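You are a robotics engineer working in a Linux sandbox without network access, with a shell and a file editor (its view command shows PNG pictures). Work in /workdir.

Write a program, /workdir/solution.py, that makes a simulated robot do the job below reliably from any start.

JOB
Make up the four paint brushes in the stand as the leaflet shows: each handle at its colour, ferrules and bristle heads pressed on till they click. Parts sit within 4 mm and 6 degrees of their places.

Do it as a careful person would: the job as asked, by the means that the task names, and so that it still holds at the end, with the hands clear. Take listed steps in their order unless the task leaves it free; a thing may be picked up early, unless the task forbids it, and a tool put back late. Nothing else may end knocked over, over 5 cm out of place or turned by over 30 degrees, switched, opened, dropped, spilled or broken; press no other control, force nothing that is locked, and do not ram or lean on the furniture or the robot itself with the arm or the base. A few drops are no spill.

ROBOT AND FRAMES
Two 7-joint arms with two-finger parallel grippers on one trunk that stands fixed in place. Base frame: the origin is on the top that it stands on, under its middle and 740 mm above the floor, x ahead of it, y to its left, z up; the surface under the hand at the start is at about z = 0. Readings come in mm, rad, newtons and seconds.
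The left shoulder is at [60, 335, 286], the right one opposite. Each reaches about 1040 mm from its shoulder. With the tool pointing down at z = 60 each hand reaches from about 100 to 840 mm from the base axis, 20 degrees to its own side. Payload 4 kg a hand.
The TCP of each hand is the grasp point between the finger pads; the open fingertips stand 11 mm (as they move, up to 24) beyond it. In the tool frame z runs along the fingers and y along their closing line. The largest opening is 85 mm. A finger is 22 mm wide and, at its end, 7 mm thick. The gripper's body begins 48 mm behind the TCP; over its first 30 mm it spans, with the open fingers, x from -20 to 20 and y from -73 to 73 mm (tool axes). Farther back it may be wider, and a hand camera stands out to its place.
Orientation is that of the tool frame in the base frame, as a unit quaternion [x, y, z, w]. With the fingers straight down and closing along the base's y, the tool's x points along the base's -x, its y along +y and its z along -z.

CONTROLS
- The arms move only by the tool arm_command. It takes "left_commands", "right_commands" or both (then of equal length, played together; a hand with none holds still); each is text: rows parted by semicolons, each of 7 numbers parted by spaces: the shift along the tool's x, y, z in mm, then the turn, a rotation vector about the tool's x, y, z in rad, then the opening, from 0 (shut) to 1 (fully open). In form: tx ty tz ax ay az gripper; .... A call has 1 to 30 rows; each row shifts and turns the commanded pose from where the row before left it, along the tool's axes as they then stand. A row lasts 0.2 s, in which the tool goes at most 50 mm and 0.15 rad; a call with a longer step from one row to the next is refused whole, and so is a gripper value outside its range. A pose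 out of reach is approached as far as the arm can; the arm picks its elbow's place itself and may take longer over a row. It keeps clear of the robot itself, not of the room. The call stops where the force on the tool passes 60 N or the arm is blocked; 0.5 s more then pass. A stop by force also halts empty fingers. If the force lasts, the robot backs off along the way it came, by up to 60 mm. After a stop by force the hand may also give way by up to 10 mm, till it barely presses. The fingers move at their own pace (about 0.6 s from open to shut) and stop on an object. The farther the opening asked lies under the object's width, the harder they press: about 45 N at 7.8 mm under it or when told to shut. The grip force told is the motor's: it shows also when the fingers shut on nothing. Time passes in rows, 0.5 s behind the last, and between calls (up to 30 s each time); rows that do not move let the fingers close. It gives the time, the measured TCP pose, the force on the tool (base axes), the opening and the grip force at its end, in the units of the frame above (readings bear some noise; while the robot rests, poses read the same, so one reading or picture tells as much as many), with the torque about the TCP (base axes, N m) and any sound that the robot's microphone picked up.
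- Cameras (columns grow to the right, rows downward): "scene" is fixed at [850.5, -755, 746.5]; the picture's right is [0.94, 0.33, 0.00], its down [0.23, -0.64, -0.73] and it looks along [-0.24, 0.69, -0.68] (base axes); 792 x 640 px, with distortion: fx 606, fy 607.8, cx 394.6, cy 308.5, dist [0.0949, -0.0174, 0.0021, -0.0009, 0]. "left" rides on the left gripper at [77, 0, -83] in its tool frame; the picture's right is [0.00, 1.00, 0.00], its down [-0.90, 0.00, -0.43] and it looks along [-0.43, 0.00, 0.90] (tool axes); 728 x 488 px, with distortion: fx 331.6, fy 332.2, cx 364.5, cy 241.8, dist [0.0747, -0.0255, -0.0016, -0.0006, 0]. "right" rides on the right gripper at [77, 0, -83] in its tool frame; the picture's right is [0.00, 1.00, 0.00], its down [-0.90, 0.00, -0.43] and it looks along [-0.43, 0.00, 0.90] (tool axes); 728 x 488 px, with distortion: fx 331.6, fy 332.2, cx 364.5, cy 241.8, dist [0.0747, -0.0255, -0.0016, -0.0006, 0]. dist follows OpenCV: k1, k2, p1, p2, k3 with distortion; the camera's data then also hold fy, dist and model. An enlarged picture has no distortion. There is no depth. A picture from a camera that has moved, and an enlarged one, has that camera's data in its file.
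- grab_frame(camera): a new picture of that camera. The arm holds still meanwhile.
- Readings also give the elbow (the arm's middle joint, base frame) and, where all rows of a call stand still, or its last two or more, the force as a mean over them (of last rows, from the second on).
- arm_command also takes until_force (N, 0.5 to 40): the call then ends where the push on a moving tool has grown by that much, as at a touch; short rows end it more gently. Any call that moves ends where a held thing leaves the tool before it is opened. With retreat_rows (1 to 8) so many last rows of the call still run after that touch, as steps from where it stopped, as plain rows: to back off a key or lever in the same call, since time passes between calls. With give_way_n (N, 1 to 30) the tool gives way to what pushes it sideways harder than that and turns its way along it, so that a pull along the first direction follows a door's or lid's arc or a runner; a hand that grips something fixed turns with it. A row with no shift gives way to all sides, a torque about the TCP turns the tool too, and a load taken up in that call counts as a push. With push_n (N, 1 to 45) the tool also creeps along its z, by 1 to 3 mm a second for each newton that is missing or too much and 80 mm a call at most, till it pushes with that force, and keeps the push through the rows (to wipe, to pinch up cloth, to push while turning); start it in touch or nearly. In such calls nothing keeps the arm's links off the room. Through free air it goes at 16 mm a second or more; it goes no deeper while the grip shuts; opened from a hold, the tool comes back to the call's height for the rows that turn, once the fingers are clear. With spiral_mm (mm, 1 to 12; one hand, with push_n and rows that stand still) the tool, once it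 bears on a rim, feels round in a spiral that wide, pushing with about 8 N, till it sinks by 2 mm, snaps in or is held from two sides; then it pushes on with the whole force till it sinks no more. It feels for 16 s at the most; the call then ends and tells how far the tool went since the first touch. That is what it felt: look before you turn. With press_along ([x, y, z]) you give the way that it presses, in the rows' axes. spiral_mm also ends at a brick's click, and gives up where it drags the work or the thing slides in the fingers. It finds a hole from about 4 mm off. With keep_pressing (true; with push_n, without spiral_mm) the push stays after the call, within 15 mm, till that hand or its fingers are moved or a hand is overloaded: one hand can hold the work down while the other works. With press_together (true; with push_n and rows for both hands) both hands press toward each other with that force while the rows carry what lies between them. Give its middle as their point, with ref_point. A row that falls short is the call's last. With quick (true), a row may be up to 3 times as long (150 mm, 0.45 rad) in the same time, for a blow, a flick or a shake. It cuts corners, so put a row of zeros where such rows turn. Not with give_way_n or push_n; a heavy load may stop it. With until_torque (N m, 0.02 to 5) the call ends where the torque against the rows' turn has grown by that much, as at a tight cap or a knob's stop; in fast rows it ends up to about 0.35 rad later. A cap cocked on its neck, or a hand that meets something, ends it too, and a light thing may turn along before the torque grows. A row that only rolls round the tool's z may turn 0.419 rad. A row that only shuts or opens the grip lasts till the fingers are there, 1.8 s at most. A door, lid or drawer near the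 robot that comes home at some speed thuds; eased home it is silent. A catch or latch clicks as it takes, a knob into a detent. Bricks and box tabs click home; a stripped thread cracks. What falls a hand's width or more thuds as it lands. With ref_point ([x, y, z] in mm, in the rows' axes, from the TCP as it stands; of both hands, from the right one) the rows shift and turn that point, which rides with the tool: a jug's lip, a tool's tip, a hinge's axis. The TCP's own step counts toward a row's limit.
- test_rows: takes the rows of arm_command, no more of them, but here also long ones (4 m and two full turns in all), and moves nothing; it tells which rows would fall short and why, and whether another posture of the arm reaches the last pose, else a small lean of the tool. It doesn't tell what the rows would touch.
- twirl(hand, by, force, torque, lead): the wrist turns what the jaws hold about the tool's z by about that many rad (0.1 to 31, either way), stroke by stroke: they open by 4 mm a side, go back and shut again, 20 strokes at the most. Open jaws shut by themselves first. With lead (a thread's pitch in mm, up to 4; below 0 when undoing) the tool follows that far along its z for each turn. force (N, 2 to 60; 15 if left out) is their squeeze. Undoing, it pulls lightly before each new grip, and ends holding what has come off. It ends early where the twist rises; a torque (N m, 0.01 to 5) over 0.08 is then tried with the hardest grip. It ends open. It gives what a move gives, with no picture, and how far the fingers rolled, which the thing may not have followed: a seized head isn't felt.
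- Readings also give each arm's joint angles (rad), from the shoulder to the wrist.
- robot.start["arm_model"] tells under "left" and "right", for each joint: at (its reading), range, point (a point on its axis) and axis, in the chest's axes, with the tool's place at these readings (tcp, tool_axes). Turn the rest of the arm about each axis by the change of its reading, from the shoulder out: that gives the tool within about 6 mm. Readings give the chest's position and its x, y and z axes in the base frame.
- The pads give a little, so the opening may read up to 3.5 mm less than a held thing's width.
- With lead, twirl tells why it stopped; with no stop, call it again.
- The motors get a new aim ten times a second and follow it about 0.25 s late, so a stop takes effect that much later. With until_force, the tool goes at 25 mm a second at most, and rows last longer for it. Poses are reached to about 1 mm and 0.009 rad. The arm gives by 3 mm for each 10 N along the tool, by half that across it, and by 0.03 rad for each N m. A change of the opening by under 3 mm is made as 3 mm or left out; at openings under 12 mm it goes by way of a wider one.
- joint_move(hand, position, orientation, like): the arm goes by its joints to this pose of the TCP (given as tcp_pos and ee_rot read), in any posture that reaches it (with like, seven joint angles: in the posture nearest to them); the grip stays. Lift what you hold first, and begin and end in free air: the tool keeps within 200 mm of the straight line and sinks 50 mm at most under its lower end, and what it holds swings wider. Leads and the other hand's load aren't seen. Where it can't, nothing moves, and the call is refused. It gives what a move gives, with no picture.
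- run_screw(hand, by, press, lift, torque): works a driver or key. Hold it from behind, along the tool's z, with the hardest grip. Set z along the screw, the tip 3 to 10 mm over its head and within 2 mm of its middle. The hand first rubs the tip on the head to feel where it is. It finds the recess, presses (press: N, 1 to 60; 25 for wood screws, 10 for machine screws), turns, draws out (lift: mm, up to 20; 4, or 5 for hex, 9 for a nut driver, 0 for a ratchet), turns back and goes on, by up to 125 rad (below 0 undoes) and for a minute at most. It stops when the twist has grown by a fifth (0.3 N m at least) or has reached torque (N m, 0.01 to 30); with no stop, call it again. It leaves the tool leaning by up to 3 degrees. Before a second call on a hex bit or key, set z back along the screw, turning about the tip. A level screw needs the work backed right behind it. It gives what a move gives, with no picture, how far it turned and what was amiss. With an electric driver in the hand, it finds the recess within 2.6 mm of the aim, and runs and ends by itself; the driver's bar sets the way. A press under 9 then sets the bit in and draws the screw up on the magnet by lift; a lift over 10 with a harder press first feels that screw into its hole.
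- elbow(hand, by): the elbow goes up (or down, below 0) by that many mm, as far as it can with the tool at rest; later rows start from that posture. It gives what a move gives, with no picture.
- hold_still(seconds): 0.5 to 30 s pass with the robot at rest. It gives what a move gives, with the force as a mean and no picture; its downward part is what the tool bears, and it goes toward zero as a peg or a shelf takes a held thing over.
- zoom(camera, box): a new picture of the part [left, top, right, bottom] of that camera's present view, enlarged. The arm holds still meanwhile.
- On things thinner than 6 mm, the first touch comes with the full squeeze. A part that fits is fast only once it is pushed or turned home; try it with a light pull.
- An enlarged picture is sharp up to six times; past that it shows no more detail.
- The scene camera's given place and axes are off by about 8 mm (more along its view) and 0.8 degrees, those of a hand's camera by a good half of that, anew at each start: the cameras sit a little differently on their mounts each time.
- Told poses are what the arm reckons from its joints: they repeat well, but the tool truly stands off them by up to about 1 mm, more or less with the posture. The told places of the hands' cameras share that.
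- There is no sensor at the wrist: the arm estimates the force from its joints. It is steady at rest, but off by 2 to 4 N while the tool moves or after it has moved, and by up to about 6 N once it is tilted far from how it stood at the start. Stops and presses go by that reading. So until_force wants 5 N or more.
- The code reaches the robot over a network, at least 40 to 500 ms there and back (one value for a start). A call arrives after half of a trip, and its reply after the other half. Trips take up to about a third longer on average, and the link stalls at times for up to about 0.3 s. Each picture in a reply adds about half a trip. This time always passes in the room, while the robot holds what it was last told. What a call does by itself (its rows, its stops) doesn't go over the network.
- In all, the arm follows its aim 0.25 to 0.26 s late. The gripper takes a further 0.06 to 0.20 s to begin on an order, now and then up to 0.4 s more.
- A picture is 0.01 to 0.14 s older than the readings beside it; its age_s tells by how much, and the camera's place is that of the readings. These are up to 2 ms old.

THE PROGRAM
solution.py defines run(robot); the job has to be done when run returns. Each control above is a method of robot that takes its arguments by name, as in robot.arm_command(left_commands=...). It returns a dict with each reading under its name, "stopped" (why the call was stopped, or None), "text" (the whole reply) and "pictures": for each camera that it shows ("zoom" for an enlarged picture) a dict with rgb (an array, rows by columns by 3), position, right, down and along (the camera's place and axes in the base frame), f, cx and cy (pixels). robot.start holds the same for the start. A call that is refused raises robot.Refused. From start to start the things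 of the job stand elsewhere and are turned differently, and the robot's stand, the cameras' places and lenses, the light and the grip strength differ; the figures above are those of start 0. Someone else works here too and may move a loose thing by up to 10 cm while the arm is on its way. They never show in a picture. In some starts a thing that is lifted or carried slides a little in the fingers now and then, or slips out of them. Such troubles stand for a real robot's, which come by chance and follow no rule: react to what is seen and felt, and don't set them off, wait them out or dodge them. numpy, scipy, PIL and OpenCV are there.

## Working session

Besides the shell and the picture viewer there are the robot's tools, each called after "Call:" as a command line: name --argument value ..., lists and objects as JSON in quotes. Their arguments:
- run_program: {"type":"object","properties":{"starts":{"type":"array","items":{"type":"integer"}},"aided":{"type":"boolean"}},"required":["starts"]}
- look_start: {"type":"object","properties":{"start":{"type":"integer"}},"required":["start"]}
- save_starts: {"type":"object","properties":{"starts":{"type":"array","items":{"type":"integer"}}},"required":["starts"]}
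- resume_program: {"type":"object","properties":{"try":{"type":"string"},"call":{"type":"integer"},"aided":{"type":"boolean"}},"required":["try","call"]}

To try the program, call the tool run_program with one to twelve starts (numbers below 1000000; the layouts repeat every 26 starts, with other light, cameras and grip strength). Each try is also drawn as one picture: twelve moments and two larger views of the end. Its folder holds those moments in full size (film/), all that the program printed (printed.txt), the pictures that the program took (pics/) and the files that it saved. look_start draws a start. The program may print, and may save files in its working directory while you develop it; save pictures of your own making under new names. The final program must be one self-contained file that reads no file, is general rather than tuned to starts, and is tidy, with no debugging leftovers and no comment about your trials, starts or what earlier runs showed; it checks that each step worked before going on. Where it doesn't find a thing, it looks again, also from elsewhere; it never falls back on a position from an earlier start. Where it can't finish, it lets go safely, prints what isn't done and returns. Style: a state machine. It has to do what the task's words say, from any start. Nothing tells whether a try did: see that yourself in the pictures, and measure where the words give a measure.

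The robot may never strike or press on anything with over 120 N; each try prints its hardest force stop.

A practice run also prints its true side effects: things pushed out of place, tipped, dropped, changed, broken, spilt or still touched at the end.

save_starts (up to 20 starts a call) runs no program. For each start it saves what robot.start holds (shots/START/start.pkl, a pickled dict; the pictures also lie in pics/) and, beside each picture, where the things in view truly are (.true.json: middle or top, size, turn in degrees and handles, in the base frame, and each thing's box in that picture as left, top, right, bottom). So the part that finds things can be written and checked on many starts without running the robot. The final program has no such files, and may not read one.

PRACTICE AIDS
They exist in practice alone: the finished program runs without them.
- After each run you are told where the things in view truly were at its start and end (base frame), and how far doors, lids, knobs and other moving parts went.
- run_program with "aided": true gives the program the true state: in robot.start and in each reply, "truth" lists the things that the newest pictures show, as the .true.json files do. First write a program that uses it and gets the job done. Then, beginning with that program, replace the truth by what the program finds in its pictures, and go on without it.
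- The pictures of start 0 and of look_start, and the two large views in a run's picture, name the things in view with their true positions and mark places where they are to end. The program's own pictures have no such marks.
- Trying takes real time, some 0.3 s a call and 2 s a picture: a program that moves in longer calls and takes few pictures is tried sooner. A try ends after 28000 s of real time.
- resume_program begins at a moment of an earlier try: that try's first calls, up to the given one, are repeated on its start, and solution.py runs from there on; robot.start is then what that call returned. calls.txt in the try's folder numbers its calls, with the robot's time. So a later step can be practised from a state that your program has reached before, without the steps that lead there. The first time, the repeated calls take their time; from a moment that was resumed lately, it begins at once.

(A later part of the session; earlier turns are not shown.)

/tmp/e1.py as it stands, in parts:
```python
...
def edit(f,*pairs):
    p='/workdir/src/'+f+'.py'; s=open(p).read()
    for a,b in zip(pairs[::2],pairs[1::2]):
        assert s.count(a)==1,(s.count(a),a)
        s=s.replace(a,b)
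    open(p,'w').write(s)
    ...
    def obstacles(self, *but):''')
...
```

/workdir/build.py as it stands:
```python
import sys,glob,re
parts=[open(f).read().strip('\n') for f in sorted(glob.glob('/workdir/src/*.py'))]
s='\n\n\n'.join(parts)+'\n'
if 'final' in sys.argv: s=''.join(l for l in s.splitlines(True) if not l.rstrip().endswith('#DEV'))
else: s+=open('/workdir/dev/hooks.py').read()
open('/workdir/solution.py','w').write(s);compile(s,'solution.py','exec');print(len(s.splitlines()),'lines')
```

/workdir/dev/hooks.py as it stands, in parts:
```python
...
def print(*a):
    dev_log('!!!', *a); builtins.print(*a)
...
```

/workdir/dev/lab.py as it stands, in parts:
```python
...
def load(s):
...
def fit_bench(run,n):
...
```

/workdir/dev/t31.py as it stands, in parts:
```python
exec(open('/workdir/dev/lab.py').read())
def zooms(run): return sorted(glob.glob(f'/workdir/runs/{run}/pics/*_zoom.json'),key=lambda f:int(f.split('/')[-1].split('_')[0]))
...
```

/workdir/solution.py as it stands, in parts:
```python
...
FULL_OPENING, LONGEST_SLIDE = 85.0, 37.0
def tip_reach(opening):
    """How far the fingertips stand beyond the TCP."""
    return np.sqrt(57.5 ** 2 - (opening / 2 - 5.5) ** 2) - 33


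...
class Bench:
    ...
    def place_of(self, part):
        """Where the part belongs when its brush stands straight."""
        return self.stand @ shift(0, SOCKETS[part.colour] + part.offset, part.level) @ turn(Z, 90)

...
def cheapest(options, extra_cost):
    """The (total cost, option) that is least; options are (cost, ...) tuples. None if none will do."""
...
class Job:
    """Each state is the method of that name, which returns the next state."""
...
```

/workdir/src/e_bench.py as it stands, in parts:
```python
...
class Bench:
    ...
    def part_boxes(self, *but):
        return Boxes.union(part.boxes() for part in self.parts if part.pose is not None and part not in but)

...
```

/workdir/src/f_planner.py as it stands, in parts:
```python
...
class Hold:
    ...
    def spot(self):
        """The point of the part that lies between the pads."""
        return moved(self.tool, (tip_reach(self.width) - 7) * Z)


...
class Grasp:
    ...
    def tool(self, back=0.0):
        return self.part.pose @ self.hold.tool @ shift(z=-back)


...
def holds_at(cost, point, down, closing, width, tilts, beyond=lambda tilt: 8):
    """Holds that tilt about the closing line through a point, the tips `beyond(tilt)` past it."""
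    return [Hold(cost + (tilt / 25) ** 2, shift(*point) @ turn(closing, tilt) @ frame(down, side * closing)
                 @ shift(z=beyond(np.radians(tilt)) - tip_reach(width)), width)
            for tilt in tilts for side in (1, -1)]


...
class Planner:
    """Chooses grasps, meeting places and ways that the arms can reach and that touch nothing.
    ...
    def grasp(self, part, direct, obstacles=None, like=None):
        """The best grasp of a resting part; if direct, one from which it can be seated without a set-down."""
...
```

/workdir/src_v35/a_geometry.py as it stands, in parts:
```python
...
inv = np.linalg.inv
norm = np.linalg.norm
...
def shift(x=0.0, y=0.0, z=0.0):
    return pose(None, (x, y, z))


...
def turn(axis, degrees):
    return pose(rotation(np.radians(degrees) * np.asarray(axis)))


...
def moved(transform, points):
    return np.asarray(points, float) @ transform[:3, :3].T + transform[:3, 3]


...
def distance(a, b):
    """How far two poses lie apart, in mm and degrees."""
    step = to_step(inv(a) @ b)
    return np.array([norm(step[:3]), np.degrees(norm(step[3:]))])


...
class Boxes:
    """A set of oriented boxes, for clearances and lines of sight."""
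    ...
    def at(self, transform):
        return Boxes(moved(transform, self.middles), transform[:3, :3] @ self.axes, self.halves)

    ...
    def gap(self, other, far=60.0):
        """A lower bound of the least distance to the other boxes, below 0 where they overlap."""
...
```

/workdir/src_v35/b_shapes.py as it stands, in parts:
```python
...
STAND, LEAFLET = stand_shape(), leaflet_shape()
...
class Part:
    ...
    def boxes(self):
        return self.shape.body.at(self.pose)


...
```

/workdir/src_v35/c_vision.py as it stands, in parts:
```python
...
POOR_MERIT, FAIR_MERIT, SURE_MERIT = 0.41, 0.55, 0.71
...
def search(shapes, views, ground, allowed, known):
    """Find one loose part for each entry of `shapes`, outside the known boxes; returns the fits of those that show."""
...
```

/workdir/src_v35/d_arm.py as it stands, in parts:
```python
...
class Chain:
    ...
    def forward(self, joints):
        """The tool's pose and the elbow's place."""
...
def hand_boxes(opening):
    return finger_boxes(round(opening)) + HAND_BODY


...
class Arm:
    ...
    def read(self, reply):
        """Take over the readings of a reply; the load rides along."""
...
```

```bash
cd /workdir && cat > /tmp/st.py <<'EOF'
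import re,glob,pickle,numpy as np
from scipy.spatial.transform import Rotation as R
rows=[]
for f in sorted(glob.glob('runs/0[23]*/log.txt')):
    if int(f[5:8])<22: continue
    for l in open(f):
        m=re.match(r'\s+fit (\d+) track (.*) merit (\S+) share (\S+) firm (\S+) col (\S+) seen (\d+) at \[(.*?)\] err \[(.*?)\] tilt (\S+)/(\S+)',l)
        if not m: continue
        try: d=pickle.load(open(f[:-7]+'fits/%03d.pkl'%int(m[1]),'rb'))
        except Exception: continue
        if d['guess'] is None: continue
        h={'handle':78,'ferrule':18,'head':33}[m[2].split()[-1]]
        D=np.linalg.inv(d['guess'])@d['pose'];mv=np.linalg.norm((D@[0,0,h,1])[:3]-[0,0,h]);an=np.degrees(R.from_matrix(D[:3,:3]).magnitude())
        rows.append((f[5:-8],int(m[1]),m[2],float(m[3]),float(m[4]),float(m[5]),float(m[6]),int(m[7]),np.linalg.norm(np.array(m[9].split(),float)),mv,an))
print(len(rows))
for r in sorted(rows,key=lambda r:r[3]):
    if .33<r[3]<.56 or (r[3]>=.56 and r[8]>4): print('%s %3d %-18s merit %.2f sh %.2f f %.2f c %.2f seen %4d err %5.1f moved %5.1f %5.1f'%r)
EOF
python /tmp/st.py
```

```text
774
026_start1019  22 wide head          merit 0.34 sh 0.37 f 0.32 c 0.35 seen  378 err  14.1 moved   3.2   1.4
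035_start1031  76 medium head        merit 0.34 sh 0.36 f 0.31 c 0.36 seen  409 err  34.5 moved   5.3   1.7
025_start1008  25 wide head          merit 0.36 sh 0.46 f 0.33 c 0.29 seen  497 err  41.9 moved   3.5   3.4
026_start1037  78 wide ferrule       merit 0.42 sh 0.69 f 0.58 c 0.14 seen  228 err   0.8 moved   0.6   4.2
027_start1004  31 yellow handle      merit 0.42 sh 0.47 f 0.40 c 0.40 seen  420 err   1.4 moved   3.5   3.4
035_start1031  45 wide ferrule       merit 0.45 sh 0.54 f 0.25 c 0.56 seen  300 err  13.0 moved  39.2   0.2
025_start1057  87 narrow head        merit 0.46 sh 0.46 f 0.27 c 0.65 seen  275 err 228.7 moved  10.6   1.2
035_start1027  64 medium head        merit 0.46 sh 0.51 f 0.43 c 0.43 seen  424 err  13.5 moved  39.6   1.5
035_start1031  75 wide head          merit 0.47 sh 0.46 f 0.41 c 0.53 seen  469 err  26.1 moved  27.5   0.3
036_start1080  39 blue handle        merit 0.47 sh 0.53 f 0.43 c 0.46 seen  567 err   1.9 moved   1.5   0.4
036_start1080  48 blue handle        merit 0.47 sh 0.52 f 0.42 c 0.47 seen  569 err   1.3 moved   1.1   0.6
036_start1080  45 blue handle        merit 0.48 sh 0.54 f 0.43 c 0.45 seen  551 err   1.3 moved   1.5   0.3
036_start1080  51 blue handle        merit 0.48 sh 0.53 f 0.44 c 0.47 seen  566 err   1.6 moved   2.0   0.5
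027_start1005  55 double ferrule     merit 0.49 sh 0.59 f 0.51 c 0.36 seen  202 err   0.3 moved   1.0   0.1
036_start1021  68 narrow head        merit 0.49 sh 0.55 f 0.33 c 0.60 seen  136 err   2.5 moved   2.5   8.1
036_start1080  41 blue handle        merit 0.49 sh 0.53 f 0.46 c 0.48 seen  560 err   2.2 moved   2.5   0.5
025_start1057  71 double ferrule     merit 0.50 sh 0.67 f 0.52 c 0.32 seen  387 err   0.4 moved   1.3   0.2
026_start1028  62 narrow ferrule     merit 0.50 sh 0.62 f 0.56 c 0.32 seen  175 err   1.7 moved   1.2   1.2
026_start1037  27 second twin head   merit 0.50 sh 0.53 f 0.40 c 0.57 seen  539 err  17.1 moved   4.4  11.2
036_start1021  34 orange handle      merit 0.51 sh 0.57 f 0.42 c 0.55 seen  615 err   1.1 moved   0.4   0.2
025_start1008  41 yellow handle      merit 0.52 sh 0.64 f 0.50 c 0.43 seen  757 err   1.3 moved   0.6   2.0
026_start1057  49 double ferrule     merit 0.52 sh 0.68 f 0.55 c 0.33 seen  387 err   0.5 moved   1.2   0.2
027_start1003  28 yellow handle      merit 0.52 sh 0.58 f 0.41 c 0.58 seen  696 err   1.3 moved   1.2   0.9
036_start1021  32 orange handle      merit 0.52 sh 0.58 f 0.42 c 0.57 seen  608 err   1.0 moved   0.2   0.2
036_start1021  37 orange handle      merit 0.52 sh 0.58 f 0.42 c 0.57 seen  607 err   0.9 moved   0.5   0.2
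036_start1021  44 orange handle      merit 0.52 sh 0.57 f 0.43 c 0.57 seen  616 err   1.1 moved   0.6   0.3
025_start1008  39 yellow handle      merit 0.53 sh 0.62 f 0.48 c 0.49 seen 1105 err   1.3 moved   1.2   1.7
025_start1057  58 wide ferrule       merit 0.53 sh 0.67 f 0.60 c 0.30 seen  125 err   1.0 moved   1.0   0.1
026_start1074  49 double ferrule     merit 0.53 sh 0.68 f 0.59 c 0.49 seen  307 err   1.2 moved   2.3   0.5
027_start1001  46 red handle         merit 0.53 sh 0.67 f 0.61 c 0.46 seen  387 err   0.7 moved   0.7   3.3
035_start1021  40 narrow ferrule     merit 0.53 sh 0.63 f 0.49 c 0.47 seen  191 err   0.7 moved   0.5   0.4
036_start1021  30 orange handle      merit 0.53 sh 0.57 f 0.42 c 0.59 seen  615 err   1.1 moved   0.2   0.3
036_start1021  47 orange handle      merit 0.53 sh 0.58 f 0.44 c 0.58 seen  608 err   1.1 moved   0.5   0.2
036_start1021  55 orange handle      merit 0.53 sh 0.58 f 0.44 c 0.57 seen  607 err   1.0 moved   0.6   0.2
036_start1021  58 orange handle      merit 0.53 sh 0.57 f 0.42 c 0.59 seen  608 err   1.0 moved   0.6   0.1
036_start1021  60 orange handle      merit 0.53 sh 0.57 f 0.42 c 0.59 seen  607 err   0.8 moved   0.1   0.2
036_start1085  34 orange handle      merit 0.53 sh 0.57 f 0.26 c 0.91 seen  851 err   1.2 moved   1.0   0.4
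036_start1085  40 orange handle      merit 0.53 sh 0.56 f 0.28 c 0.90 seen  819 err   1.1 moved   1.3   0.4
036_start1085  46 orange handle      merit 0.53 sh 0.56 f 0.28 c 0.90 seen  819 err   1.0 moved   1.2   0.6
036_start1085  50 orange handle      merit 0.53 sh 0.57 f 0.29 c 0.90 seen  819 err   0.8 moved   1.3   0.4
036_start1085  54 orange handle      merit 0.53 sh 0.49 f 0.27 c 0.84 seen  693 err   6.6 moved   7.8  18.6
036_start1090  27 second twin head   merit 0.53 sh 0.66 f 0.50 c 0.44 seen  479 err   1.1 moved   0.5   0.5
024_start1028  49 medium ferrule     merit 0.54 sh 0.67 f 0.60 c 0.37 seen  265 err   1.5 moved   0.7   0.4
025_start1008  54 medium ferrule     merit 0.54 sh 0.72 f 0.61 c 0.29 seen   94 err   0.7 moved   0.5   0.4
025_start1037  53 wide ferrule       merit 0.54 sh 0.68 f 0.62 c 0.33 seen  337 err   1.0 moved   0.4   0.2
025_start1057  16 wide ferrule       merit 0.54 sh 0.67 f 0.61 c 0.34 seen  120 err   0.9 moved   0.6   0.1
025_start1074  64 double ferrule     merit 0.54 sh 0.68 f 0.60 c 0.50 seen  308 err   1.4 moved   1.8   1.3
026_start1037  42 wide ferrule       merit 0.54 sh 0.67 f 0.61 c 0.34 seen  337 err   0.9 moved   0.3   0.3
035_start1021  35 medium ferrule     merit 0.54 sh 0.64 f 0.58 c 0.39 seen  228 err   1.0 moved   0.7   0.3
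036_start1021  52 orange handle      merit 0.54 sh 0.57 f 0.45 c 0.60 seen  616 err   0.9 moved   0.3   0.1
036_start1085  36 orange handle      merit 0.54 sh 0.56 f 0.29 c 0.91 seen  817 err   1.0 moved   0.4   0.1
036_start1085  44 orange handle      merit 0.54 sh 0.61 f 0.29 c 0.88 seen  703 err   2.3 moved   0.5   0.4
025_start1008  67 medium ferrule     merit 0.55 sh 0.70 f 0.61 c 0.33 seen   86 err   0.6 moved   0.2   0.5
025_start1035  38 blue handle        merit 0.55 sh 0.57 f 0.28 c 0.82 seen  865 err   0.6 moved   0.6   0.4
025_start1035  67 double ferrule     merit 0.55 sh 0.70 f 0.59 c 0.37 seen  322 err   0.6 moved   0.5   0.2
025_start1057  27 orange handle      merit 0.55 sh 0.60 f 0.55 c 0.51 seen  607 err   0.7 moved   0.6   0.9
026_start1035  28 blue handle        merit 0.55 sh 0.56 f 0.29 c 0.81 seen  864 err   0.6 moved   0.6   0.5
026_start1035  42 double ferrule     merit 0.55 sh 0.69 f 0.57 c 0.39 seen  322 err   0.7 moved   0.3   0.1
027_start1003  39 red handle         merit 0.55 sh 0.49 f 0.38 c 0.92 seen  485 err   9.2 moved   3.2   0.1
035_start1021  90 narrow head        merit 0.55 sh 0.82 f 0.63 c 0.20 seen  396 err   0.9 moved   0.3   0.2
036_start1021  49 orange handle      merit 0.55 sh 0.58 f 0.43 c 0.62 seen  616 err   0.8 moved   0.1   0.2
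036_start1021  67 medium head        merit 0.55 sh 0.56 f 0.46 c 0.76 seen  160 err   3.0 moved   3.9   7.1
036_start1085  56 orange handle      merit 0.55 sh 0.51 f 0.29 c 0.86 seen  710 err   4.5 moved   8.9  17.7
036_start1085  58 orange handle      merit 0.55 sh 0.59 f 0.30 c 0.91 seen  850 err   1.3 moved   0.9   0.5
036_start1085  60 orange handle      merit 0.55 sh 0.61 f 0.30 c 0.90 seen  703 err   1.8 moved   1.4   0.4
036_start1085  38 orange handle      merit 0.56 sh 0.54 f 0.28 c 0.86 seen  727 err   4.0 moved   4.7  18.9
036_start1085  42 orange handle      merit 0.57 sh 0.55 f 0.28 c 0.87 seen  728 err   4.1 moved   4.6  19.1
036_start1085  52 orange handle      merit 0.57 sh 0.55 f 0.29 c 0.87 seen  728 err   4.0 moved   4.5  18.6
027_start1003  32 red handle         merit 0.64 sh 0.66 f 0.38 c 0.88 seen  407 err  16.5 moved  17.3  30.6
027_start1004  34 yellow handle      merit 0.69 sh 0.73 f 0.59 c 0.76 seen  227 err   4.4 moved   3.9   6.7
036_start1090  41 orange handle      merit 0.71 sh 0.77 f 0.60 c 0.90 seen  410 err   5.0 moved   4.5   4.1
035_start1021 110 narrow head        merit 0.72 sh 0.69 f 0.57 c 0.91 seen  455 err   5.8 moved   5.5   0.4
035_start1021 112 narrow head        merit 0.73 sh 0.70 f 0.58 c 0.91 seen  456 err   6.2 moved   0.6   0.2
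```

```bash
cd /workdir && head -7 /tmp/e1.py > /tmp/e10.py && cat >> /tmp/e10.py <<'EOF'
edit('e_bench',
'''        """Renew a loose part's pose, or forget it if the part is no longer there."""
''','''        """Renew a loose part's pose, or forget it if it is no longer there; a weak fit will do to confirm it."""
''',
'''        there = (found.merit > FAIR_MERIT or found.outline > 0.52) and found.boxes().gap(self.part_boxes(part)) > -6
''','''        needed = POOR_MERIT if (distance(part.pose, found.pose) < (4, 3)).all() else FAIR_MERIT
        there = (found.merit > needed or found.outline > 0.52) and found.boxes().gap(self.part_boxes(part)) > -6
''')
edit('f_planner',
'''        by_faces = holds_at(0, brink + 6 * Z, -up, Y, kind.thickness, range(-45, 46, 15))
''','''        by_faces = [hold for cost, raised in ((0, 0), (0.8, 8))
                    for hold in holds_at(cost, brink + raised * up + 6 * Z, -up, Y, kind.thickness, range(-45, 46, 15))]
''')
EOF
python /tmp/e10.py && cat > /tmp/t1.py <<'EOF'
exec(open('/workdir/dev/lab.py').read())
b=fit_bench('036_start1021',103);p=b.N['narrow head'];P=Planner(b)
for along in (60,150,240,301,335):
  for flip in (0,180):
    T=inv(b.board)@p.pose;c=moved(T,33*Z)
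    q=replace(p,pose=b.board@shift(c[0],along,c[2])@turn(Z,flip)@shift(*-c)@T)
    ob=b.obstacles(p,b.N['wide head'])
    out=[]
    for direct in (True,False):
        g=P.grasp(q,direct,ob);out.append(g and (g.arm.name,round(g.cost,1),g.hold.spot.round(),g.tool()[2,2].round(2),g.opening))
    print(along,flip,out)
EOF
python /tmp/t1.py; grep -n "def distance" -A6 src/a_geometry.py
```

```text
60 0 [('right', np.float64(0.9), array([9., 0., 6.]), np.float64(-1.0), 28.5), ('right', np.float64(0.8), array([9., 0., 6.]), np.float64(-1.0), 28.5)]
60 180 [('right', np.float64(0.9), array([9., 0., 6.]), np.float64(-1.0), 28.5), ('left', np.float64(1.1), array([9., 0., 6.]), np.float64(-1.0), 28.5)]
150 0 [('right', np.float64(1.3), array([9., 0., 6.]), np.float64(-0.97), 28.5), ('right', np.float64(1.2), array([9., 0., 6.]), np.float64(-0.97), 28.5)]
150 180 [('right', np.float64(1.3), array([9., 0., 6.]), np.float64(-0.97), 28.5), ('left', np.float64(1.3), array([9., 0., 6.]), np.float64(-1.0), 28.5)]
240 0 [('left', np.float64(2.5), array([9., 0., 6.]), np.float64(-0.97), 28.5), ('left', np.float64(2.0), array([9., 0., 6.]), np.float64(-0.97), 28.5)]
240 180 [('left', np.float64(2.2), array([9., 0., 6.]), np.float64(-0.97), 28.5), ('left', np.float64(1.8), array([9., 0., 6.]), np.float64(-0.97), 28.5)]
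301 0 [('left', np.float64(4.1), array([9., 0., 6.]), np.float64(-0.97), 28.5), ('left', np.float64(3.7), array([9., 0., 6.]), np.float64(-0.97), 28.5)]
301 180 [('left', np.float64(2.5), array([9., 0., 6.]), np.float64(-0.97), 28.5), ('left', np.float64(2.1), array([9., 0., 6.]), np.float64(-0.97), 28.5)]
335 0 [None, ('left', np.float64(2.1), array([10.,  1.,  6.]), np.float64(-0.96), 28.5)]
335 180 [('left', np.float64(3.3), array([9., 0., 6.]), np.float64(-0.97), 28.5), ('left', np.float64(2.9), array([9., 0., 6.]), np.float64(-0.97), 28.5)]
90:def distance(a, b):
91-    """How far two poses lie apart, in mm and degrees."""
92-    step = to_step(inv(a) @ b)
93-    return np.array([norm(step[:3]), np.degrees(norm(step[3:]))])
94-
95-
96-def between(a, b, share):
```

```bash
cd /workdir && cat >> dev/hooks.py <<'EOF'
RESUME=0
if RESUME:
    _cal=Job.calibrate;_fs=Job.find_stand
    def _mark(self):
        for p in self.bench.parts:
            if p.name not in RESUME: p.pose,p.seated,p.home=self.bench.place_of(p),True,True
    def find_stand(self):
        s=_fs(self);_mark(self);return s
    def calibrate(self):
        s=_cal(self);_mark(self);return s
    Job.find_stand=find_stand;Job.calibrate=calibrate
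EOF
python build.py && sed -i 's/^RESUME=0/RESUME=("orange handle","wide ferrule","wide head","narrow head")/' solution.py && python -c "import solution" && tail -3 runs/036_start1021/calls.txt runs/036_start1080/calls.txt 2>/dev/null || (tail -n 2 runs/036_start1021/calls.txt; tail -n 2 runs/036_start1080/calls.txt)
```

```text
2560 lines
812 1593.4 s zoom
813 1593.5 s zoom
635 1454.3 s zoom
636 1454.6 s zoom
```

Call:
resume_program --try "036_start1021" --call 813 --aided true

```text
start 1021: the program crashed; ended at 1594 s after 0 calls; force stops 0; side effects: none; picture: runs/037_start1021/film.png
truly, at the start (base frame, mm): blue brush handle middle [217.0, -181.0, 17.0], turned 45.0 degrees; orange brush handle middle [291.0, -107.0, 17.0], turned 45.0 degrees; yellow brush handle middle [652.0, 253.0, 17.0], turned 45.0 degrees; red brush handle middle [715.0, 317.0, 17.0], turned 45.0 degrees; double tin ferrule middle [373.0, -289.0, 18.0], turned -75.0 degrees; twin bristle head middle [610.0, -3.0, 44.0], turned 45.0 degrees; twin bristle head middle [694.0, -3.0, 15.0], turned 121.0 degrees; wide tin ferrule middle [413.0, -195.0, 18.0], turned 110.0 degrees; wide bristle head middle [713.0, 101.0, 44.0], turned 45.0 degrees; medium tin ferrule middle [449.0, -127.0, 18.0], turned 22.0 degrees; medium bristle head middle [774.0, 162.0, 44.0], turned 45.0 degrees; narrow tin ferrule middle [578.0, -93.0, 18.0], turned -135.0 degrees; narrow bristle head middle [822.0, 209.0, 44.0], turned 45.0 degrees; brush leaflet middle [243.0, 232.0, 133.0], turned 54.0 degrees; brush stand middle [472.0, 72.0, 40.0], turned 45.0 degrees; brush job board middle [508.0, 37.0, 9.0], turned 45.0 degrees
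truly, at the end (base frame, mm): blue brush handle middle [384.0, -16.0, 102.0], turned -135.0 degrees; orange brush handle middle [303.0, -79.0, 17.0], turned 44.0 degrees; yellow brush handle middle [515.0, 114.0, 102.0], turned -135.0 degrees; red brush handle middle [562.0, 162.0, 102.0], turned -135.0 degrees; double tin ferrule middle [384.0, -16.0, 185.0], turned 45.0 degrees; twin bristle head middle [398.0, -2.0, 218.0], turned 45.0 degrees; twin bristle head middle [370.0, -29.0, 218.0], turned 45.0 degrees; wide tin ferrule middle [413.0, -195.0, 18.0], turned 110.0 degrees; wide bristle head middle [714.0, 101.0, 44.0], turned 45.0 degrees; medium tin ferrule middle [515.0, 115.0, 185.0], turned -135.0 degrees; medium bristle head middle [515.0, 115.0, 218.0], turned 45.0 degrees; narrow tin ferrule middle [562.0, 162.0, 185.0], turned 45.0 degrees; narrow bristle head middle [791.0, 178.0, 21.0], turned 137.0 degrees; brush leaflet middle [243.0, 232.0, 133.0], turned 54.0 degrees; brush stand middle [472.0, 72.0, 40.0], turned 45.0 degrees
Traceback (most recent call last):
  File "solution.py", line 2394, in run
    Job(robot).run()
    ~~~^^^^^^^
  File "solution.py", line 1975, in __init__
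    self.bench = Bench(robot)
                 ~~~~~^^^^^^^
  File "solution.py", line 1234, in __init__
    self.arms = [Arm(robot, "left"), Arm(robot, "right")]
                 ~~~^^^^^^^^^^^^^^^
  File "solution.py", line 1072, in __init__
    self.camera = Camera(robot, name, self)
                  ~~~~~~^^^^^^^^^^^^^^^^^^^
  File "solution.py", line 891, in __init__
    self.lens = robot.start["pictures"][name]
                ~~~~~~~~~~~~~~~~~~~~~~~^^^^^^
KeyError: 'left'
```

```bash
cd /workdir && cat >> dev/hooks.py <<'EOF'
    def run(robot):
        for n in ('left','right','scene'): robot.start['pictures'][n]=robot.grab_frame(camera=n)['pictures'][n]
        Job(robot).run()
EOF
python build.py && sed -i 's/^RESUME=0/RESUME=("orange handle","wide ferrule","wide head","narrow head")/' solution.py && python -c "import solution"
```

```text
2563 lines
```

Call:
resume_program --try "036_start1021" --call 813 --aided true

```text
start 1021: the program ran to its end; ended at 1934 s after 214 calls; force stops 0; side effects: none; picture: runs/038_start1021/film.png
truly, at the start (base frame, mm): blue brush handle middle [217.0, -181.0, 17.0], turned 45.0 degrees; orange brush handle middle [291.0, -107.0, 17.0], turned 45.0 degrees; yellow brush handle middle [652.0, 253.0, 17.0], turned 45.0 degrees; red brush handle middle [715.0, 317.0, 17.0], turned 45.0 degrees; double tin ferrule middle [373.0, -289.0, 18.0], turned -75.0 degrees; twin bristle head middle [610.0, -3.0, 44.0], turned 45.0 degrees; twin bristle head middle [694.0, -3.0, 15.0], turned 121.0 degrees; wide tin ferrule middle [413.0, -195.0, 18.0], turned 110.0 degrees; wide bristle head middle [713.0, 101.0, 44.0], turned 45.0 degrees; medium tin ferrule middle [449.0, -127.0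, 18.0], turned 22.0 degrees; medium bristle head middle [774.0, 162.0, 44.0], turned 45.0 degrees; narrow tin ferrule middle [578.0, -93.0, 18.0], turned -135.0 degrees; narrow bristle head middle [822.0, 209.0, 44.0], turned 45.0 degrees; brush leaflet middle [243.0, 232.0, 133.0], turned 54.0 degrees; brush stand middle [472.0, 72.0, 40.0], turned 45.0 degrees; brush job board middle [508.0, 37.0, 9.0], turned 45.0 degrees
truly, at the end (base frame, mm): blue brush handle middle [384.0, -16.0, 102.0], turned -135.0 degrees; orange brush handle middle [454.0, 54.0, 102.0], turned -135.0 degrees; yellow brush handle middle [514.0, 114.0, 102.0], turned -135.0 degrees; red brush handle middle [563.0, 163.0, 102.0], turned -135.0 degrees; double tin ferrule middle [384.0, -16.0, 185.0], turned 45.0 degrees; twin bristle head middle [398.0, -2.0, 218.0], turned 45.0 degrees; twin bristle head middle [370.0, -29.0, 218.0], turned 45.0 degrees; wide tin ferrule middle [455.0, 55.0, 185.0], turned -135.0 degrees; wide bristle head middle [455.0, 55.0, 218.0], turned 45.0 degrees; medium tin ferrule middle [514.0, 114.0, 185.0], turned -135.0 degrees; medium bristle head middle [515.0, 115.0, 218.0], turned 45.0 degrees; narrow tin ferrule middle [563.0, 163.0, 185.0], turned 45.0 degrees; narrow bristle head middle [563.0, 163.0, 218.0], turned -135.0 degrees; brush leaflet middle [243.0, 232.0, 133.0], turned 54.0 degrees
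All four brushes are made up.
```

```bash
cd /workdir && python build.py && sed -i 's/^RESUME=0/RESUME=("blue handle","double ferrule","first twin head","second twin head")/' solution.py && python -c "import solution"
```

```text
2563 lines
```

Call:
resume_program --try "036_start1080" --call 636 --aided true

```text
start 1080: the program ran to its end; ended at 2070 s after 263 calls; force stops 0; side effects: none; picture: runs/039_start1080/film.png
truly, at the start (base frame, mm): blue brush handle middle [217.0, -181.0, 17.0], turned 45.0 degrees; orange brush handle middle [291.0, -107.0, 17.0], turned 45.0 degrees; yellow brush handle middle [652.0, 253.0, 17.0], turned 45.0 degrees; red brush handle middle [715.0, 317.0, 17.0], turned 45.0 degrees; double tin ferrule middle [317.0, -343.0, 18.0], turned -43.0 degrees; twin bristle head middle [585.0, 8.0, 44.0], turned 53.0 degrees; twin bristle head middle [658.0, -11.0, 15.0], turned -41.0 degrees; wide tin ferrule middle [407.0, -221.0, 18.0], turned 12.0 degrees; wide bristle head middle [713.0, 101.0, 44.0], turned 45.0 degrees; medium tin ferrule middle [449.0, -103.0, 18.0], turned -142.0 degrees; medium bristle head middle [774.0, 162.0, 44.0], turned 45.0 degrees; narrow tin ferrule middle [561.0, -50.0, 18.0], turned 84.0 degrees; narrow bristle head middle [822.0, 209.0, 44.0], turned 45.0 degrees; brush leaflet middle [340.0, 287.0, 133.0], turned 42.0 degrees; brush stand middle [472.0, 72.0, 40.0], turned 45.0 degrees; brush job board middle [508.0, 37.0, 9.0], turned 45.0 degrees
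truly, at the end (base frame, mm): blue brush handle middle [352.0, 29.0, 39.0], turned -150.0 degrees; orange brush handle middle [454.0, 54.0, 102.0], turned -135.0 degrees; yellow brush handle middle [515.0, 114.0, 102.0], turned -135.0 degrees; red brush handle middle [563.0, 162.0, 102.0], turned -135.0 degrees; double tin ferrule middle [317.0, -343.0, 18.0], turned -43.0 degrees; twin bristle head middle [586.0, 8.0, 44.0], turned 53.0 degrees; twin bristle head middle [658.0, -11.0, 15.0], turned -41.0 degrees; wide tin ferrule middle [454.0, 54.0, 185.0], turned -135.0 degrees; wide bristle head middle [454.0, 54.0, 218.0], turned 45.0 degrees; medium tin ferrule middle [515.0, 114.0, 185.0], turned 45.0 degrees; medium bristle head middle [515.0, 114.0, 218.0], turned 45.0 degrees; narrow tin ferrule middle [563.0, 162.0, 185.0], turned 46.0 degrees; narrow bristle head middle [563.0, 162.0, 218.0], turned 45.0 degrees; brush leaflet middle [340.0, 287.0, 133.0], turned 42.0 degrees; brush stand middle [473.0, 72.0, 40.0], turned 45.0 degrees
PICK: the right hand met something 14 mm short of the blue handle
PICK: the left hand met something 13 mm short of the blue handle
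PICK: the right hand met something 18 mm short of the blue handle
PICK: the right hand met something 18 mm short of the blue handle
PICK: the right hand met something 18 mm short of the blue handle
PICK: the right hand met something 19 mm short of the blue handle
PICK: the right hand met something 18 mm short of the blue handle
PICK: the right hand met something 18 mm short of the blue handle
Not home: blue handle, double ferrule, first twin head, second twin head
```

```bash
cd /workdir && grep -v "hardest press" runs/039_start1080/log.txt | grep "blue\|!!!" | cut -c1-170 | head -24; ls runs/039_start1080/fits/*track.jpg | head -3; cp $(ls runs/039_start1080/fits/*track.jpg | head -1) /tmp/a.jpg; cp $(ls runs/039_start1080/fits/*track.jpg | sed -n 3p) /tmp/b.jpg; python -c "
import cv2,numpy as np
a,b=cv2.imread('/tmp/a.jpg'),cv2.imread('/tmp/b.jpg');w=max(a.shape[1],b.shape[1])
cv2.imwrite('/tmp/m.png',np.vstack([np.pad(x,((0,0),(0,w-x.shape[1]),(0,0))) for x in (a,b)]))"
```

```text
   fit 7 found blue handle merit 0.56 share 0.67 firm 0.56 col 0.60 seen 850 at [ -56.1 -117.2   38.8] err [ 0.1 -0.3 -0.5] tilt 81.0/80 
== APPROACH blue handle right real 1155 cpu 116 clock 1652 call 81 rss 291
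   fit 8 track blue handle merit 0.48 share 0.54 firm 0.44 col 0.47 seen 555 at [ -55.9 -115.9   40.2] err [0.3 1.  0.9] tilt 81.0/80 
== PICK blue handle right real 1173 cpu 117 clock 1691 call 86 rss 291
!!! PICK: the right hand met something 14 mm short of the blue handle
== RECOVER blue handle right real 1176 cpu 117 clock 1697 call 88 rss 291
   fit 9 track blue handle merit 0.47 share 0.54 firm 0.42 col 0.45 seen 562 at [ -55.6 -115.5   40.5] err [0.6 1.3 1.2] tilt 81.1/80 
== CHOOSE blue handle right real 1181 cpu 117 clock 1700 call 93 rss 291
== APPROACH blue handle left real 1182 cpu 118 clock 1700 call 93 rss 291
   fit 10 track blue handle merit 0.42 share 0.49 firm 0.33 col 0.45 seen 523 at [ -55.1 -116.8   40.5] err [1.1 0.  1.2] tilt 81.2/80 
== PICK blue handle left real 1194 cpu 118 clock 1719 call 100 rss 291
!!! PICK: the left hand met something 13 mm short of the blue handle
== RECOVER blue handle left real 1197 cpu 118 clock 1725 call 102 rss 291
   fit 11 track blue handle merit 0.46 share 0.54 firm 0.37 col 0.47 seen 531 at [ -54.5 -116.4   40.4] err [1.7 0.4 1.1] tilt 81.5/80 
== CHOOSE blue handle left real 1203 cpu 119 clock 1726 call 107 rss 291
== APPROACH blue handle right real 1204 cpu 120 clock 1726 call 107 rss 291
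   fit 12 track blue handle merit 0.45 share 0.53 firm 0.37 col 0.46 seen 515 at [ -55.7 -115.6   40.1] err [0.5 1.2 0.8] tilt 81.0/80 
== PICK blue handle right real 1213 cpu 120 clock 1745 call 113 rss 291
!!! PICK: the right hand met something 18 mm short of the blue handle
== RECOVER blue handle right real 1217 cpu 120 clock 1752 call 115 rss 291
   fit 13 track blue handle merit 0.47 share 0.55 firm 0.39 col 0.47 seen 504 at [ -55.4 -115.7   40.5] err [0.8 1.2 1.2] tilt 81.0/80 
== CHOOSE blue handle right real 1221 cpu 120 clock 1755 call 120 rss 291
== APPROACH blue handle left real 1222 cpu 121 clock 1755 call 120 rss 291
   fit 14 track blue handle merit 0.41 share 0.48 firm 0.32 col 0.44 seen 532 at [ -54.9 -116.1   40.3] err [1.3 0.7 1. ] tilt 81.0/80 
runs/039_start1080/fits/008_track.jpg
runs/039_start1080/fits/009_track.jpg
runs/039_start1080/fits/010_track.jpg
```

View /tmp/m.png

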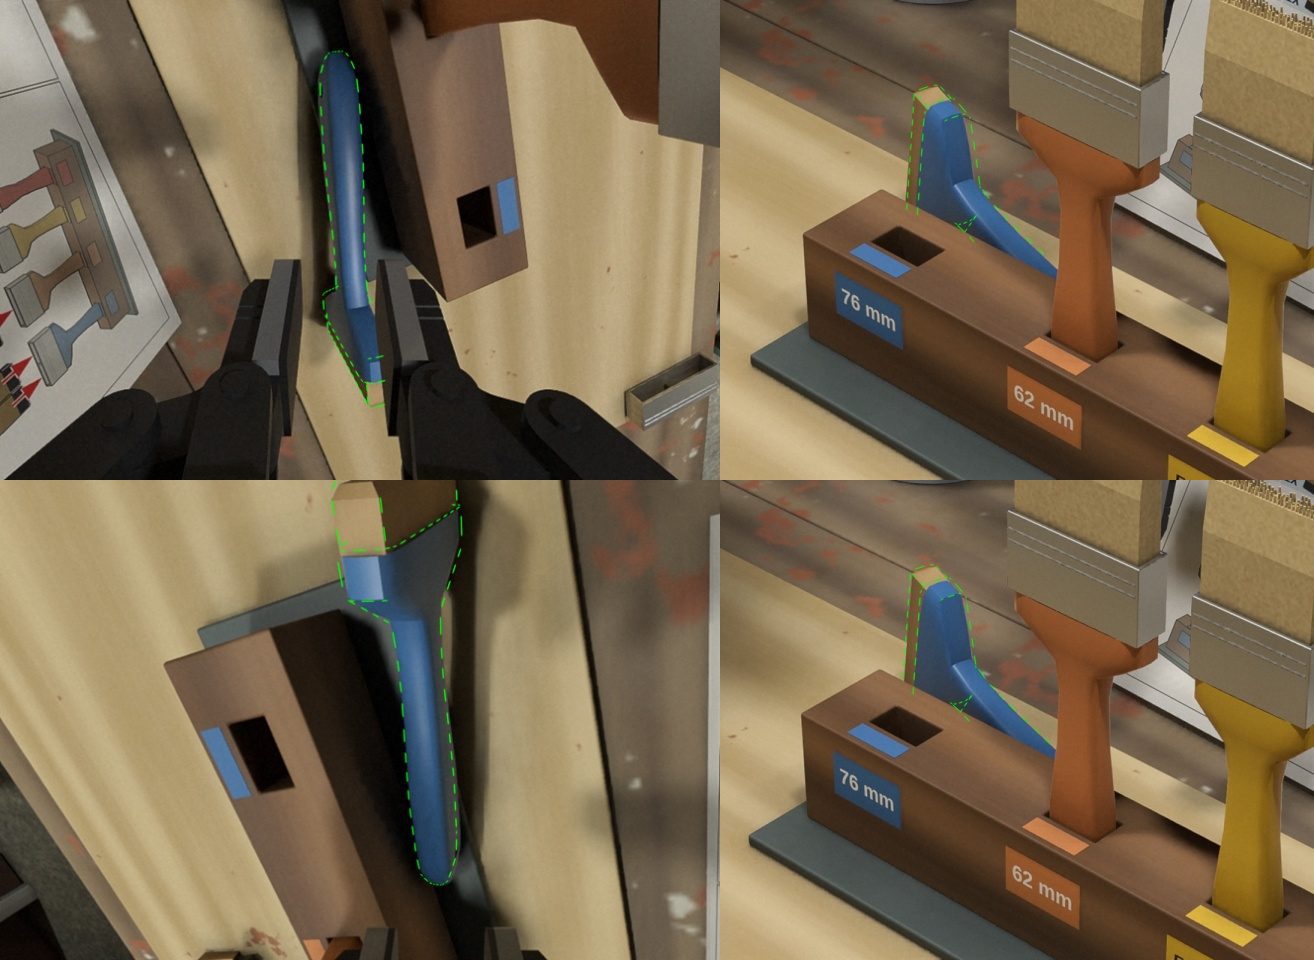

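```bash
cd /workdir && awk '$1==88||$1==87||$1==102||$1==101||$1==115||$1==114' runs/039_start1080/trace.txt | cut -c1-170; cat > /tmp/t2.py <<'EOF'
exec(open('/workdir/dev/lab.py').read())
import re
for n,call in ((8,88),(10,102),(12,115)):
    b=fit_bench('039_start1080',n);p=b.N['blue handle']
    l=[l for l in open('/workdir/runs/039_start1080/trace.txt') if l.startswith(f'{call} ')][0]
    a=b.arms[l.split()[1]=='r'];q=np.array(eval(l.split(' q ')[1]));pos=np.array(re.search(r'\[(.*?)\]',l)[1].split(),float)
    T=a.chain.forward(q)[0];T[:3,3]=pos;w=float(l.split(' w ')[1].split()[0])
    H=hand_boxes(w).at(T)
    print(call,w,'tool in board',(inv(b.board)@T)[:3].round(2).tolist())
    for name,O in (('stand',STAND.body.at(b.stand)),('part',p.boxes()),('others',b.part_boxes(p)),('leaflet',b.leaflet.at(b.board))):
        print('  ',name,[round(Boxes(H.middles[k:k+1],H.axes[k:k+1],H.halves[k:k+1]).gap(O),1) for k in range(len(H.middles))])
EOF
python /tmp/t2.py | sed 's/np.float64//g'; grep -n "def handle_shape" -A28 src/b_shapes.py; grep -n "def on_edge" -A6 src/b_shapes.py
```

```text
87 r [358.5  68.  132.6] z [0.23, -0.18, -0.96] F [-0.1  1.   2. ] w 20.3 q [0.92, 0.69, -0.29, 1.55, 0.54, 1.08, -0.94]
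88 r [373.5  55.3  68.7] z [0.23, -0.19, -0.96] F [0.6 2.8 3.3] w 20.3 q [0.92, 0.78, -0.25, 1.62, 0.59, 0.92, -0.98]
101 l [358.1  67.1 132.9] z [0.24, -0.19, -0.95] F [-0.4 -2.2  0. ] w 20.6 q [0.54, 0.32, -0.23, 2.23, 0.32, 0.3, 1.58]
102 l [376.7  50.1  68.6] z [0.24, -0.2, -0.95] F [ 1.4 -1.9  0. ] w 20.6 q [0.68, 0.51, -0.06, 2.23, 0.42, 0.09, 1.49]
114 r [327.8  57.  147.5] z [0.44, -0.07, -0.9] F [0.7 0.8 1. ] w 20.3 q [1.0, 0.56, -0.37, 1.83, 0.85, 0.93, -1.42]
115 r [367.1  51.7  70.7] z [0.43, -0.06, -0.9] F [-0.5  0.8  1.5] w 20.3 q [0.99, 0.7, -0.26, 1.87, 1.01, 0.74, -1.52]
88 20.3 tool in board [[0.24, 0.93, 0.28, -58.74], [0.97, -0.26, 0.02, -82.31], [0.1, 0.27, -0.96, 68.94]]
   stand [(30.5), (36.5), (43.7), (9.4), (6.0), (20.0), (52.2), 60.0, 60.0, 60.0, 60.0, 60.0]
   part [(6.8), (8.5), (29.5), (-1.0), (5.0), (31.4), (47.9), (56.5), 60.0, (57.4), 60.0, 60.0]
   others [(50.7), (52.9), (60.0), (42.8), (45.4), (33.2), (23.0), (22.7), (39.8), 60.0, (33.1), (22.7)]
   leaflet [60.0, 60.0, (47.4), 60.0, 60.0, 60.0, (20.0), (48.8), (55.9), 60.0, 60.0, 60.0]
102 20.6 tool in board [[-0.26, -0.92, 0.31, -52.8], [-0.96, 0.28, 0.02, -83.74], [-0.11, -0.29, -0.95, 68.83]]
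   stand [(2.4), (-0.7), (19.0), (28.0), (30.4), (38.2), (51.2), 60.0, 60.0, 60.0, 60.0, 60.0]
   part [(3.0), (3.5), (29.5), (0.5), (2.4), (25.7), (46.0), (52.6), 60.0, 60.0, (39.7), 60.0]
   others [(42.9), (45.5), (34.2), (44.3), (46.7), (54.5), (24.3), (18.7), (37.7), (38.3), 60.0, 60.0]
   leaflet [60.0, 60.0, 60.0, 60.0, 60.0, (51.8), (23.9), (51.5), (56.7), 60.0, 60.0, (42.2)]
115 20.3 tool in board [[0.23, 0.91, 0.35, -60.73], [0.9, -0.33, 0.27, -89.37], [0.36, 0.25, -0.9, 70.95]]
   stand [(30.8), (37.1), (46.8), (10.3), (7.4), (17.7), (47.2), 60.0, 60.0, 60.0, 60.0, 60.0]
   part [(8.2), (9.8), (24.2), (-2.9), (3.2), (25.3), (31.9), (39.7), 60.0, (35.3), 60.0, 60.0]
   others [(51.1), (53.6), 60.0, (47.0), (51.1), (52.3), (47.3), (39.2), 60.0, 60.0, (41.2), (36.1)]
   leaflet [60.0, 60.0, (45.0), 60.0, 60.0, 60.0, (15.1), (39.0), (40.0), (55.4), 60.0, 60.0]
143:def handle_shape(colour, width):
144-    """In each part's frame x is its width, y its thickness, and z runs up from its lower end."""
145-    hue_gain = 0.4 / norm(LOOKS[colour][0][1:])
146-    grip = loft((0, 10, 7, 2.5), (3, 15.8, 10.5, 4), (10, 23.5, 14, 5), (22, 26.2, 15, 5.5), (50, 26.6, 15.5, 5.5),
147-                (75, 22.3, 14.5, 5), (95, 19, 13.5, 5), (110, 18.7, 13.5, 5), (121, 22.5, 13.5, 5),
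148-                (136, width - 1, 16.8, 5), (148, width, 16.8, 5), marked=148, piece=9, gain=(0.15, hue_gain, hue_gain))
149-    tenon = loft((148, width - 4.2, 12.6), (160, width - 4.2, 12.6), (163, width - 7.5, 9.3))
150-    spots = np.r_[on_faces([0], 7, range(28, 125, 16), colour),
151-                  on_faces(np.linspace(-0.4, 0.4, 5) * width, 8.4, [142], colour),
152-                  patches([(13, 0, z) for z in (25, 40, 55)], X, colour, None),
153-                  patches([(-13, 0, z) for z in (25, 40, 55)], -X, colour, None)]
154-    body = Boxes.of((-13.3, 13.3, -7.7, 7.7, 0, 125), (-width / 2, width / 2, -8.4, 8.4, 125, 163))
155-    core = Boxes.of((3 - width / 2, width / 2 - 3, -6.5, 6.5, 137, 147),
156-                    (4 - width / 2, width / 2 - 4, -5, 5, 147, 160))
157-    rests = [Rest(lying(17), (0, 7, 80), colour, FULL_TURN), Rest(on_edge(width), (13, 0, 45), colour, FULL_TURN)]
158-    return Shape(np.r_[grip, tenon[tenon["middle"][:, 2] > 148]], spots, core, body, rests)
159-
160-
161-def ferrule_shape(width):
162-    width -= 0.2
163-    edges = np.r_[loft((0, width, 16.9), (34, width, 16.9)),
164-                  loop(section(34, width - 3, 13.9), Z, weight=0.4), loop(section(0, width - 3, 13.9), -Z, weight=0.4)]
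165-    xs = np.linspace(-0.4, 0.4, 5) * width
166-    spots = np.r_[on_faces(xs, 8.45, (4, 17, 31), "tin", None),
167-                  patches(itertools.product(xs, (-7.7, 7.7), [34]), Z, "tin", None),
168-                  patches(itertools.product(xs, (-7.7, 7.7), [0]), -Z, "tin", None),
169-                  patches(itertools.product([width / 2], (-4, 4), (5, 17, 29)), X, "tin", None),
170-                  patches(itertools.product([-width / 2], (-4, 4), (5, 17, 29)), -X, "tin", None)]
171-    rests = [Rest(lying(17), (0, 8.45, 17), "tin", HALF_TURN), Rest(STANDING, (0, 7.7, 34), "tin", HALF_TURN),
109:def on_edge(width):
110-    return shift(z=BOARD_TOP + width / 2) @ turn(Y, -90)
111-
112-
113-STANDING = shift(z=BOARD_TOP)
114-FULL_TURN, HALF_TURN = np.arange(0, 360, 6), np.arange(0, 180, 6)
115-
```

```bash
cd /workdir && head -7 /tmp/e1.py > /tmp/e11.py && cat >> /tmp/e11.py <<'EOF'
edit('f_planner',
'''            return [hold for z in kind.side_holds
                    for hold in holds_at(0, 3 * up + z * Z, -up, Y, 15.5, range(-45, 46, 15))]
''','''            by_tail = [hold for z in kind.side_holds
                       for hold in holds_at(0, 3 * up + z * Z, -up, Y, 15.5, range(-45, 46, 15))]
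            return by_tail + holds_at(3, brink + 143 * Z, -up, Y, kind.thickness, range(-30, 31, 15))
''',
'for pads in [shift(z=tip_reach(hold.width))] for change in changes]','for pads in [shift(z=tip_reach(hold.width) - 7)] for change in changes]',
'''        return cheapest([(cost, min(hold.width + play, FULL_OPENING)) for cost, play in ((0, 16), (0.5, 9), (1.2, 5))],
''','''        span = hold.width + 18 * np.sort(np.abs(hold.tool[:3, 1]))[1]
        return cheapest([(cost, min(span + play, FULL_OPENING)) for cost, play in ((0, 16), (0.5, 9), (1.2, 5))],
''',
'''with which the fingers get round the part best, or None."""''','''with which the fingers get round the part best, or None; if they lean, it is wider."""''')
EOF
python /tmp/e11.py && python build.py && sed -i 's/^RESUME=0/RESUME=("blue handle","double ferrule","first twin head","second twin head")/' solution.py && python -c "import solution"
```

```text
2565 lines
```

Call:
resume_program --try "036_start1080" --call 636 --aided true

```text
start 1080: the program ran to its end; ended at 2196 s after 379 calls; force stops 0; side effects: none; picture: runs/040_start1080/film.png
truly, at the start (base frame, mm): blue brush handle middle [217.0, -181.0, 17.0], turned 45.0 degrees; orange brush handle middle [291.0, -107.0, 17.0], turned 45.0 degrees; yellow brush handle middle [652.0, 253.0, 17.0], turned 45.0 degrees; red brush handle middle [715.0, 317.0, 17.0], turned 45.0 degrees; double tin ferrule middle [317.0, -343.0, 18.0], turned -43.0 degrees; twin bristle head middle [585.0, 8.0, 44.0], turned 53.0 degrees; twin bristle head middle [658.0, -11.0, 15.0], turned -41.0 degrees; wide tin ferrule middle [407.0, -221.0, 18.0], turned 12.0 degrees; wide bristle head middle [713.0, 101.0, 44.0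], turned 45.0 degrees; medium tin ferrule middle [449.0, -103.0, 18.0], turned -142.0 degrees; medium bristle head middle [774.0, 162.0, 44.0], turned 45.0 degrees; narrow tin ferrule middle [561.0, -50.0, 18.0], turned 84.0 degrees; narrow bristle head middle [822.0, 209.0, 44.0], turned 45.0 degrees; brush leaflet middle [340.0, 287.0, 133.0], turned 42.0 degrees; brush stand middle [472.0, 72.0, 40.0], turned 45.0 degrees; brush job board middle [508.0, 37.0, 9.0], turned 45.0 degrees
truly, at the end (base frame, mm): blue brush handle middle [384.0, -16.0, 102.0], turned -135.0 degrees; orange brush handle middle [454.0, 54.0, 102.0], turned -135.0 degrees; yellow brush handle middle [515.0, 114.0, 102.0], turned -135.0 degrees; red brush handle middle [563.0, 162.0, 102.0], turned -135.0 degrees; double tin ferrule middle [384.0, -16.0, 185.0], turned 45.0 degrees; twin bristle head middle [398.0, -2.0, 218.0], turned 45.0 degrees; twin bristle head middle [370.0, -30.0, 218.0], turned 45.0 degrees; wide tin ferrule middle [454.0, 54.0, 185.0], turned -135.0 degrees; wide bristle head middle [454.0, 54.0, 218.0], turned 45.0 degrees; medium tin ferrule middle [515.0, 114.0, 185.0], turned 45.0 degrees; medium bristle head middle [515.0, 114.0, 218.0], turned 45.0 degrees; narrow tin ferrule middle [563.0, 162.0, 185.0], turned 46.0 degrees; narrow bristle head middle [563.0, 162.0, 218.0], turned 45.0 degrees; brush leaflet middle [340.0, 287.0, 133.0], turned 42.0 degrees; brush stand middle [472.0, 72.0, 40.0], turned 45.0 degrees
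ALIGN: the blue handle slipped out of the left hand
HAND_OVER: the right hand shut to 0 mm on the blue handle, not 17
HAND_OVER: the right hand shut to 12 mm on the blue handle, not 17
HAND_OVER: the double ferrule slipped out of the right hand
HAND_OVER: the first twin head slipped out of the left hand
All four brushes are made up.
```

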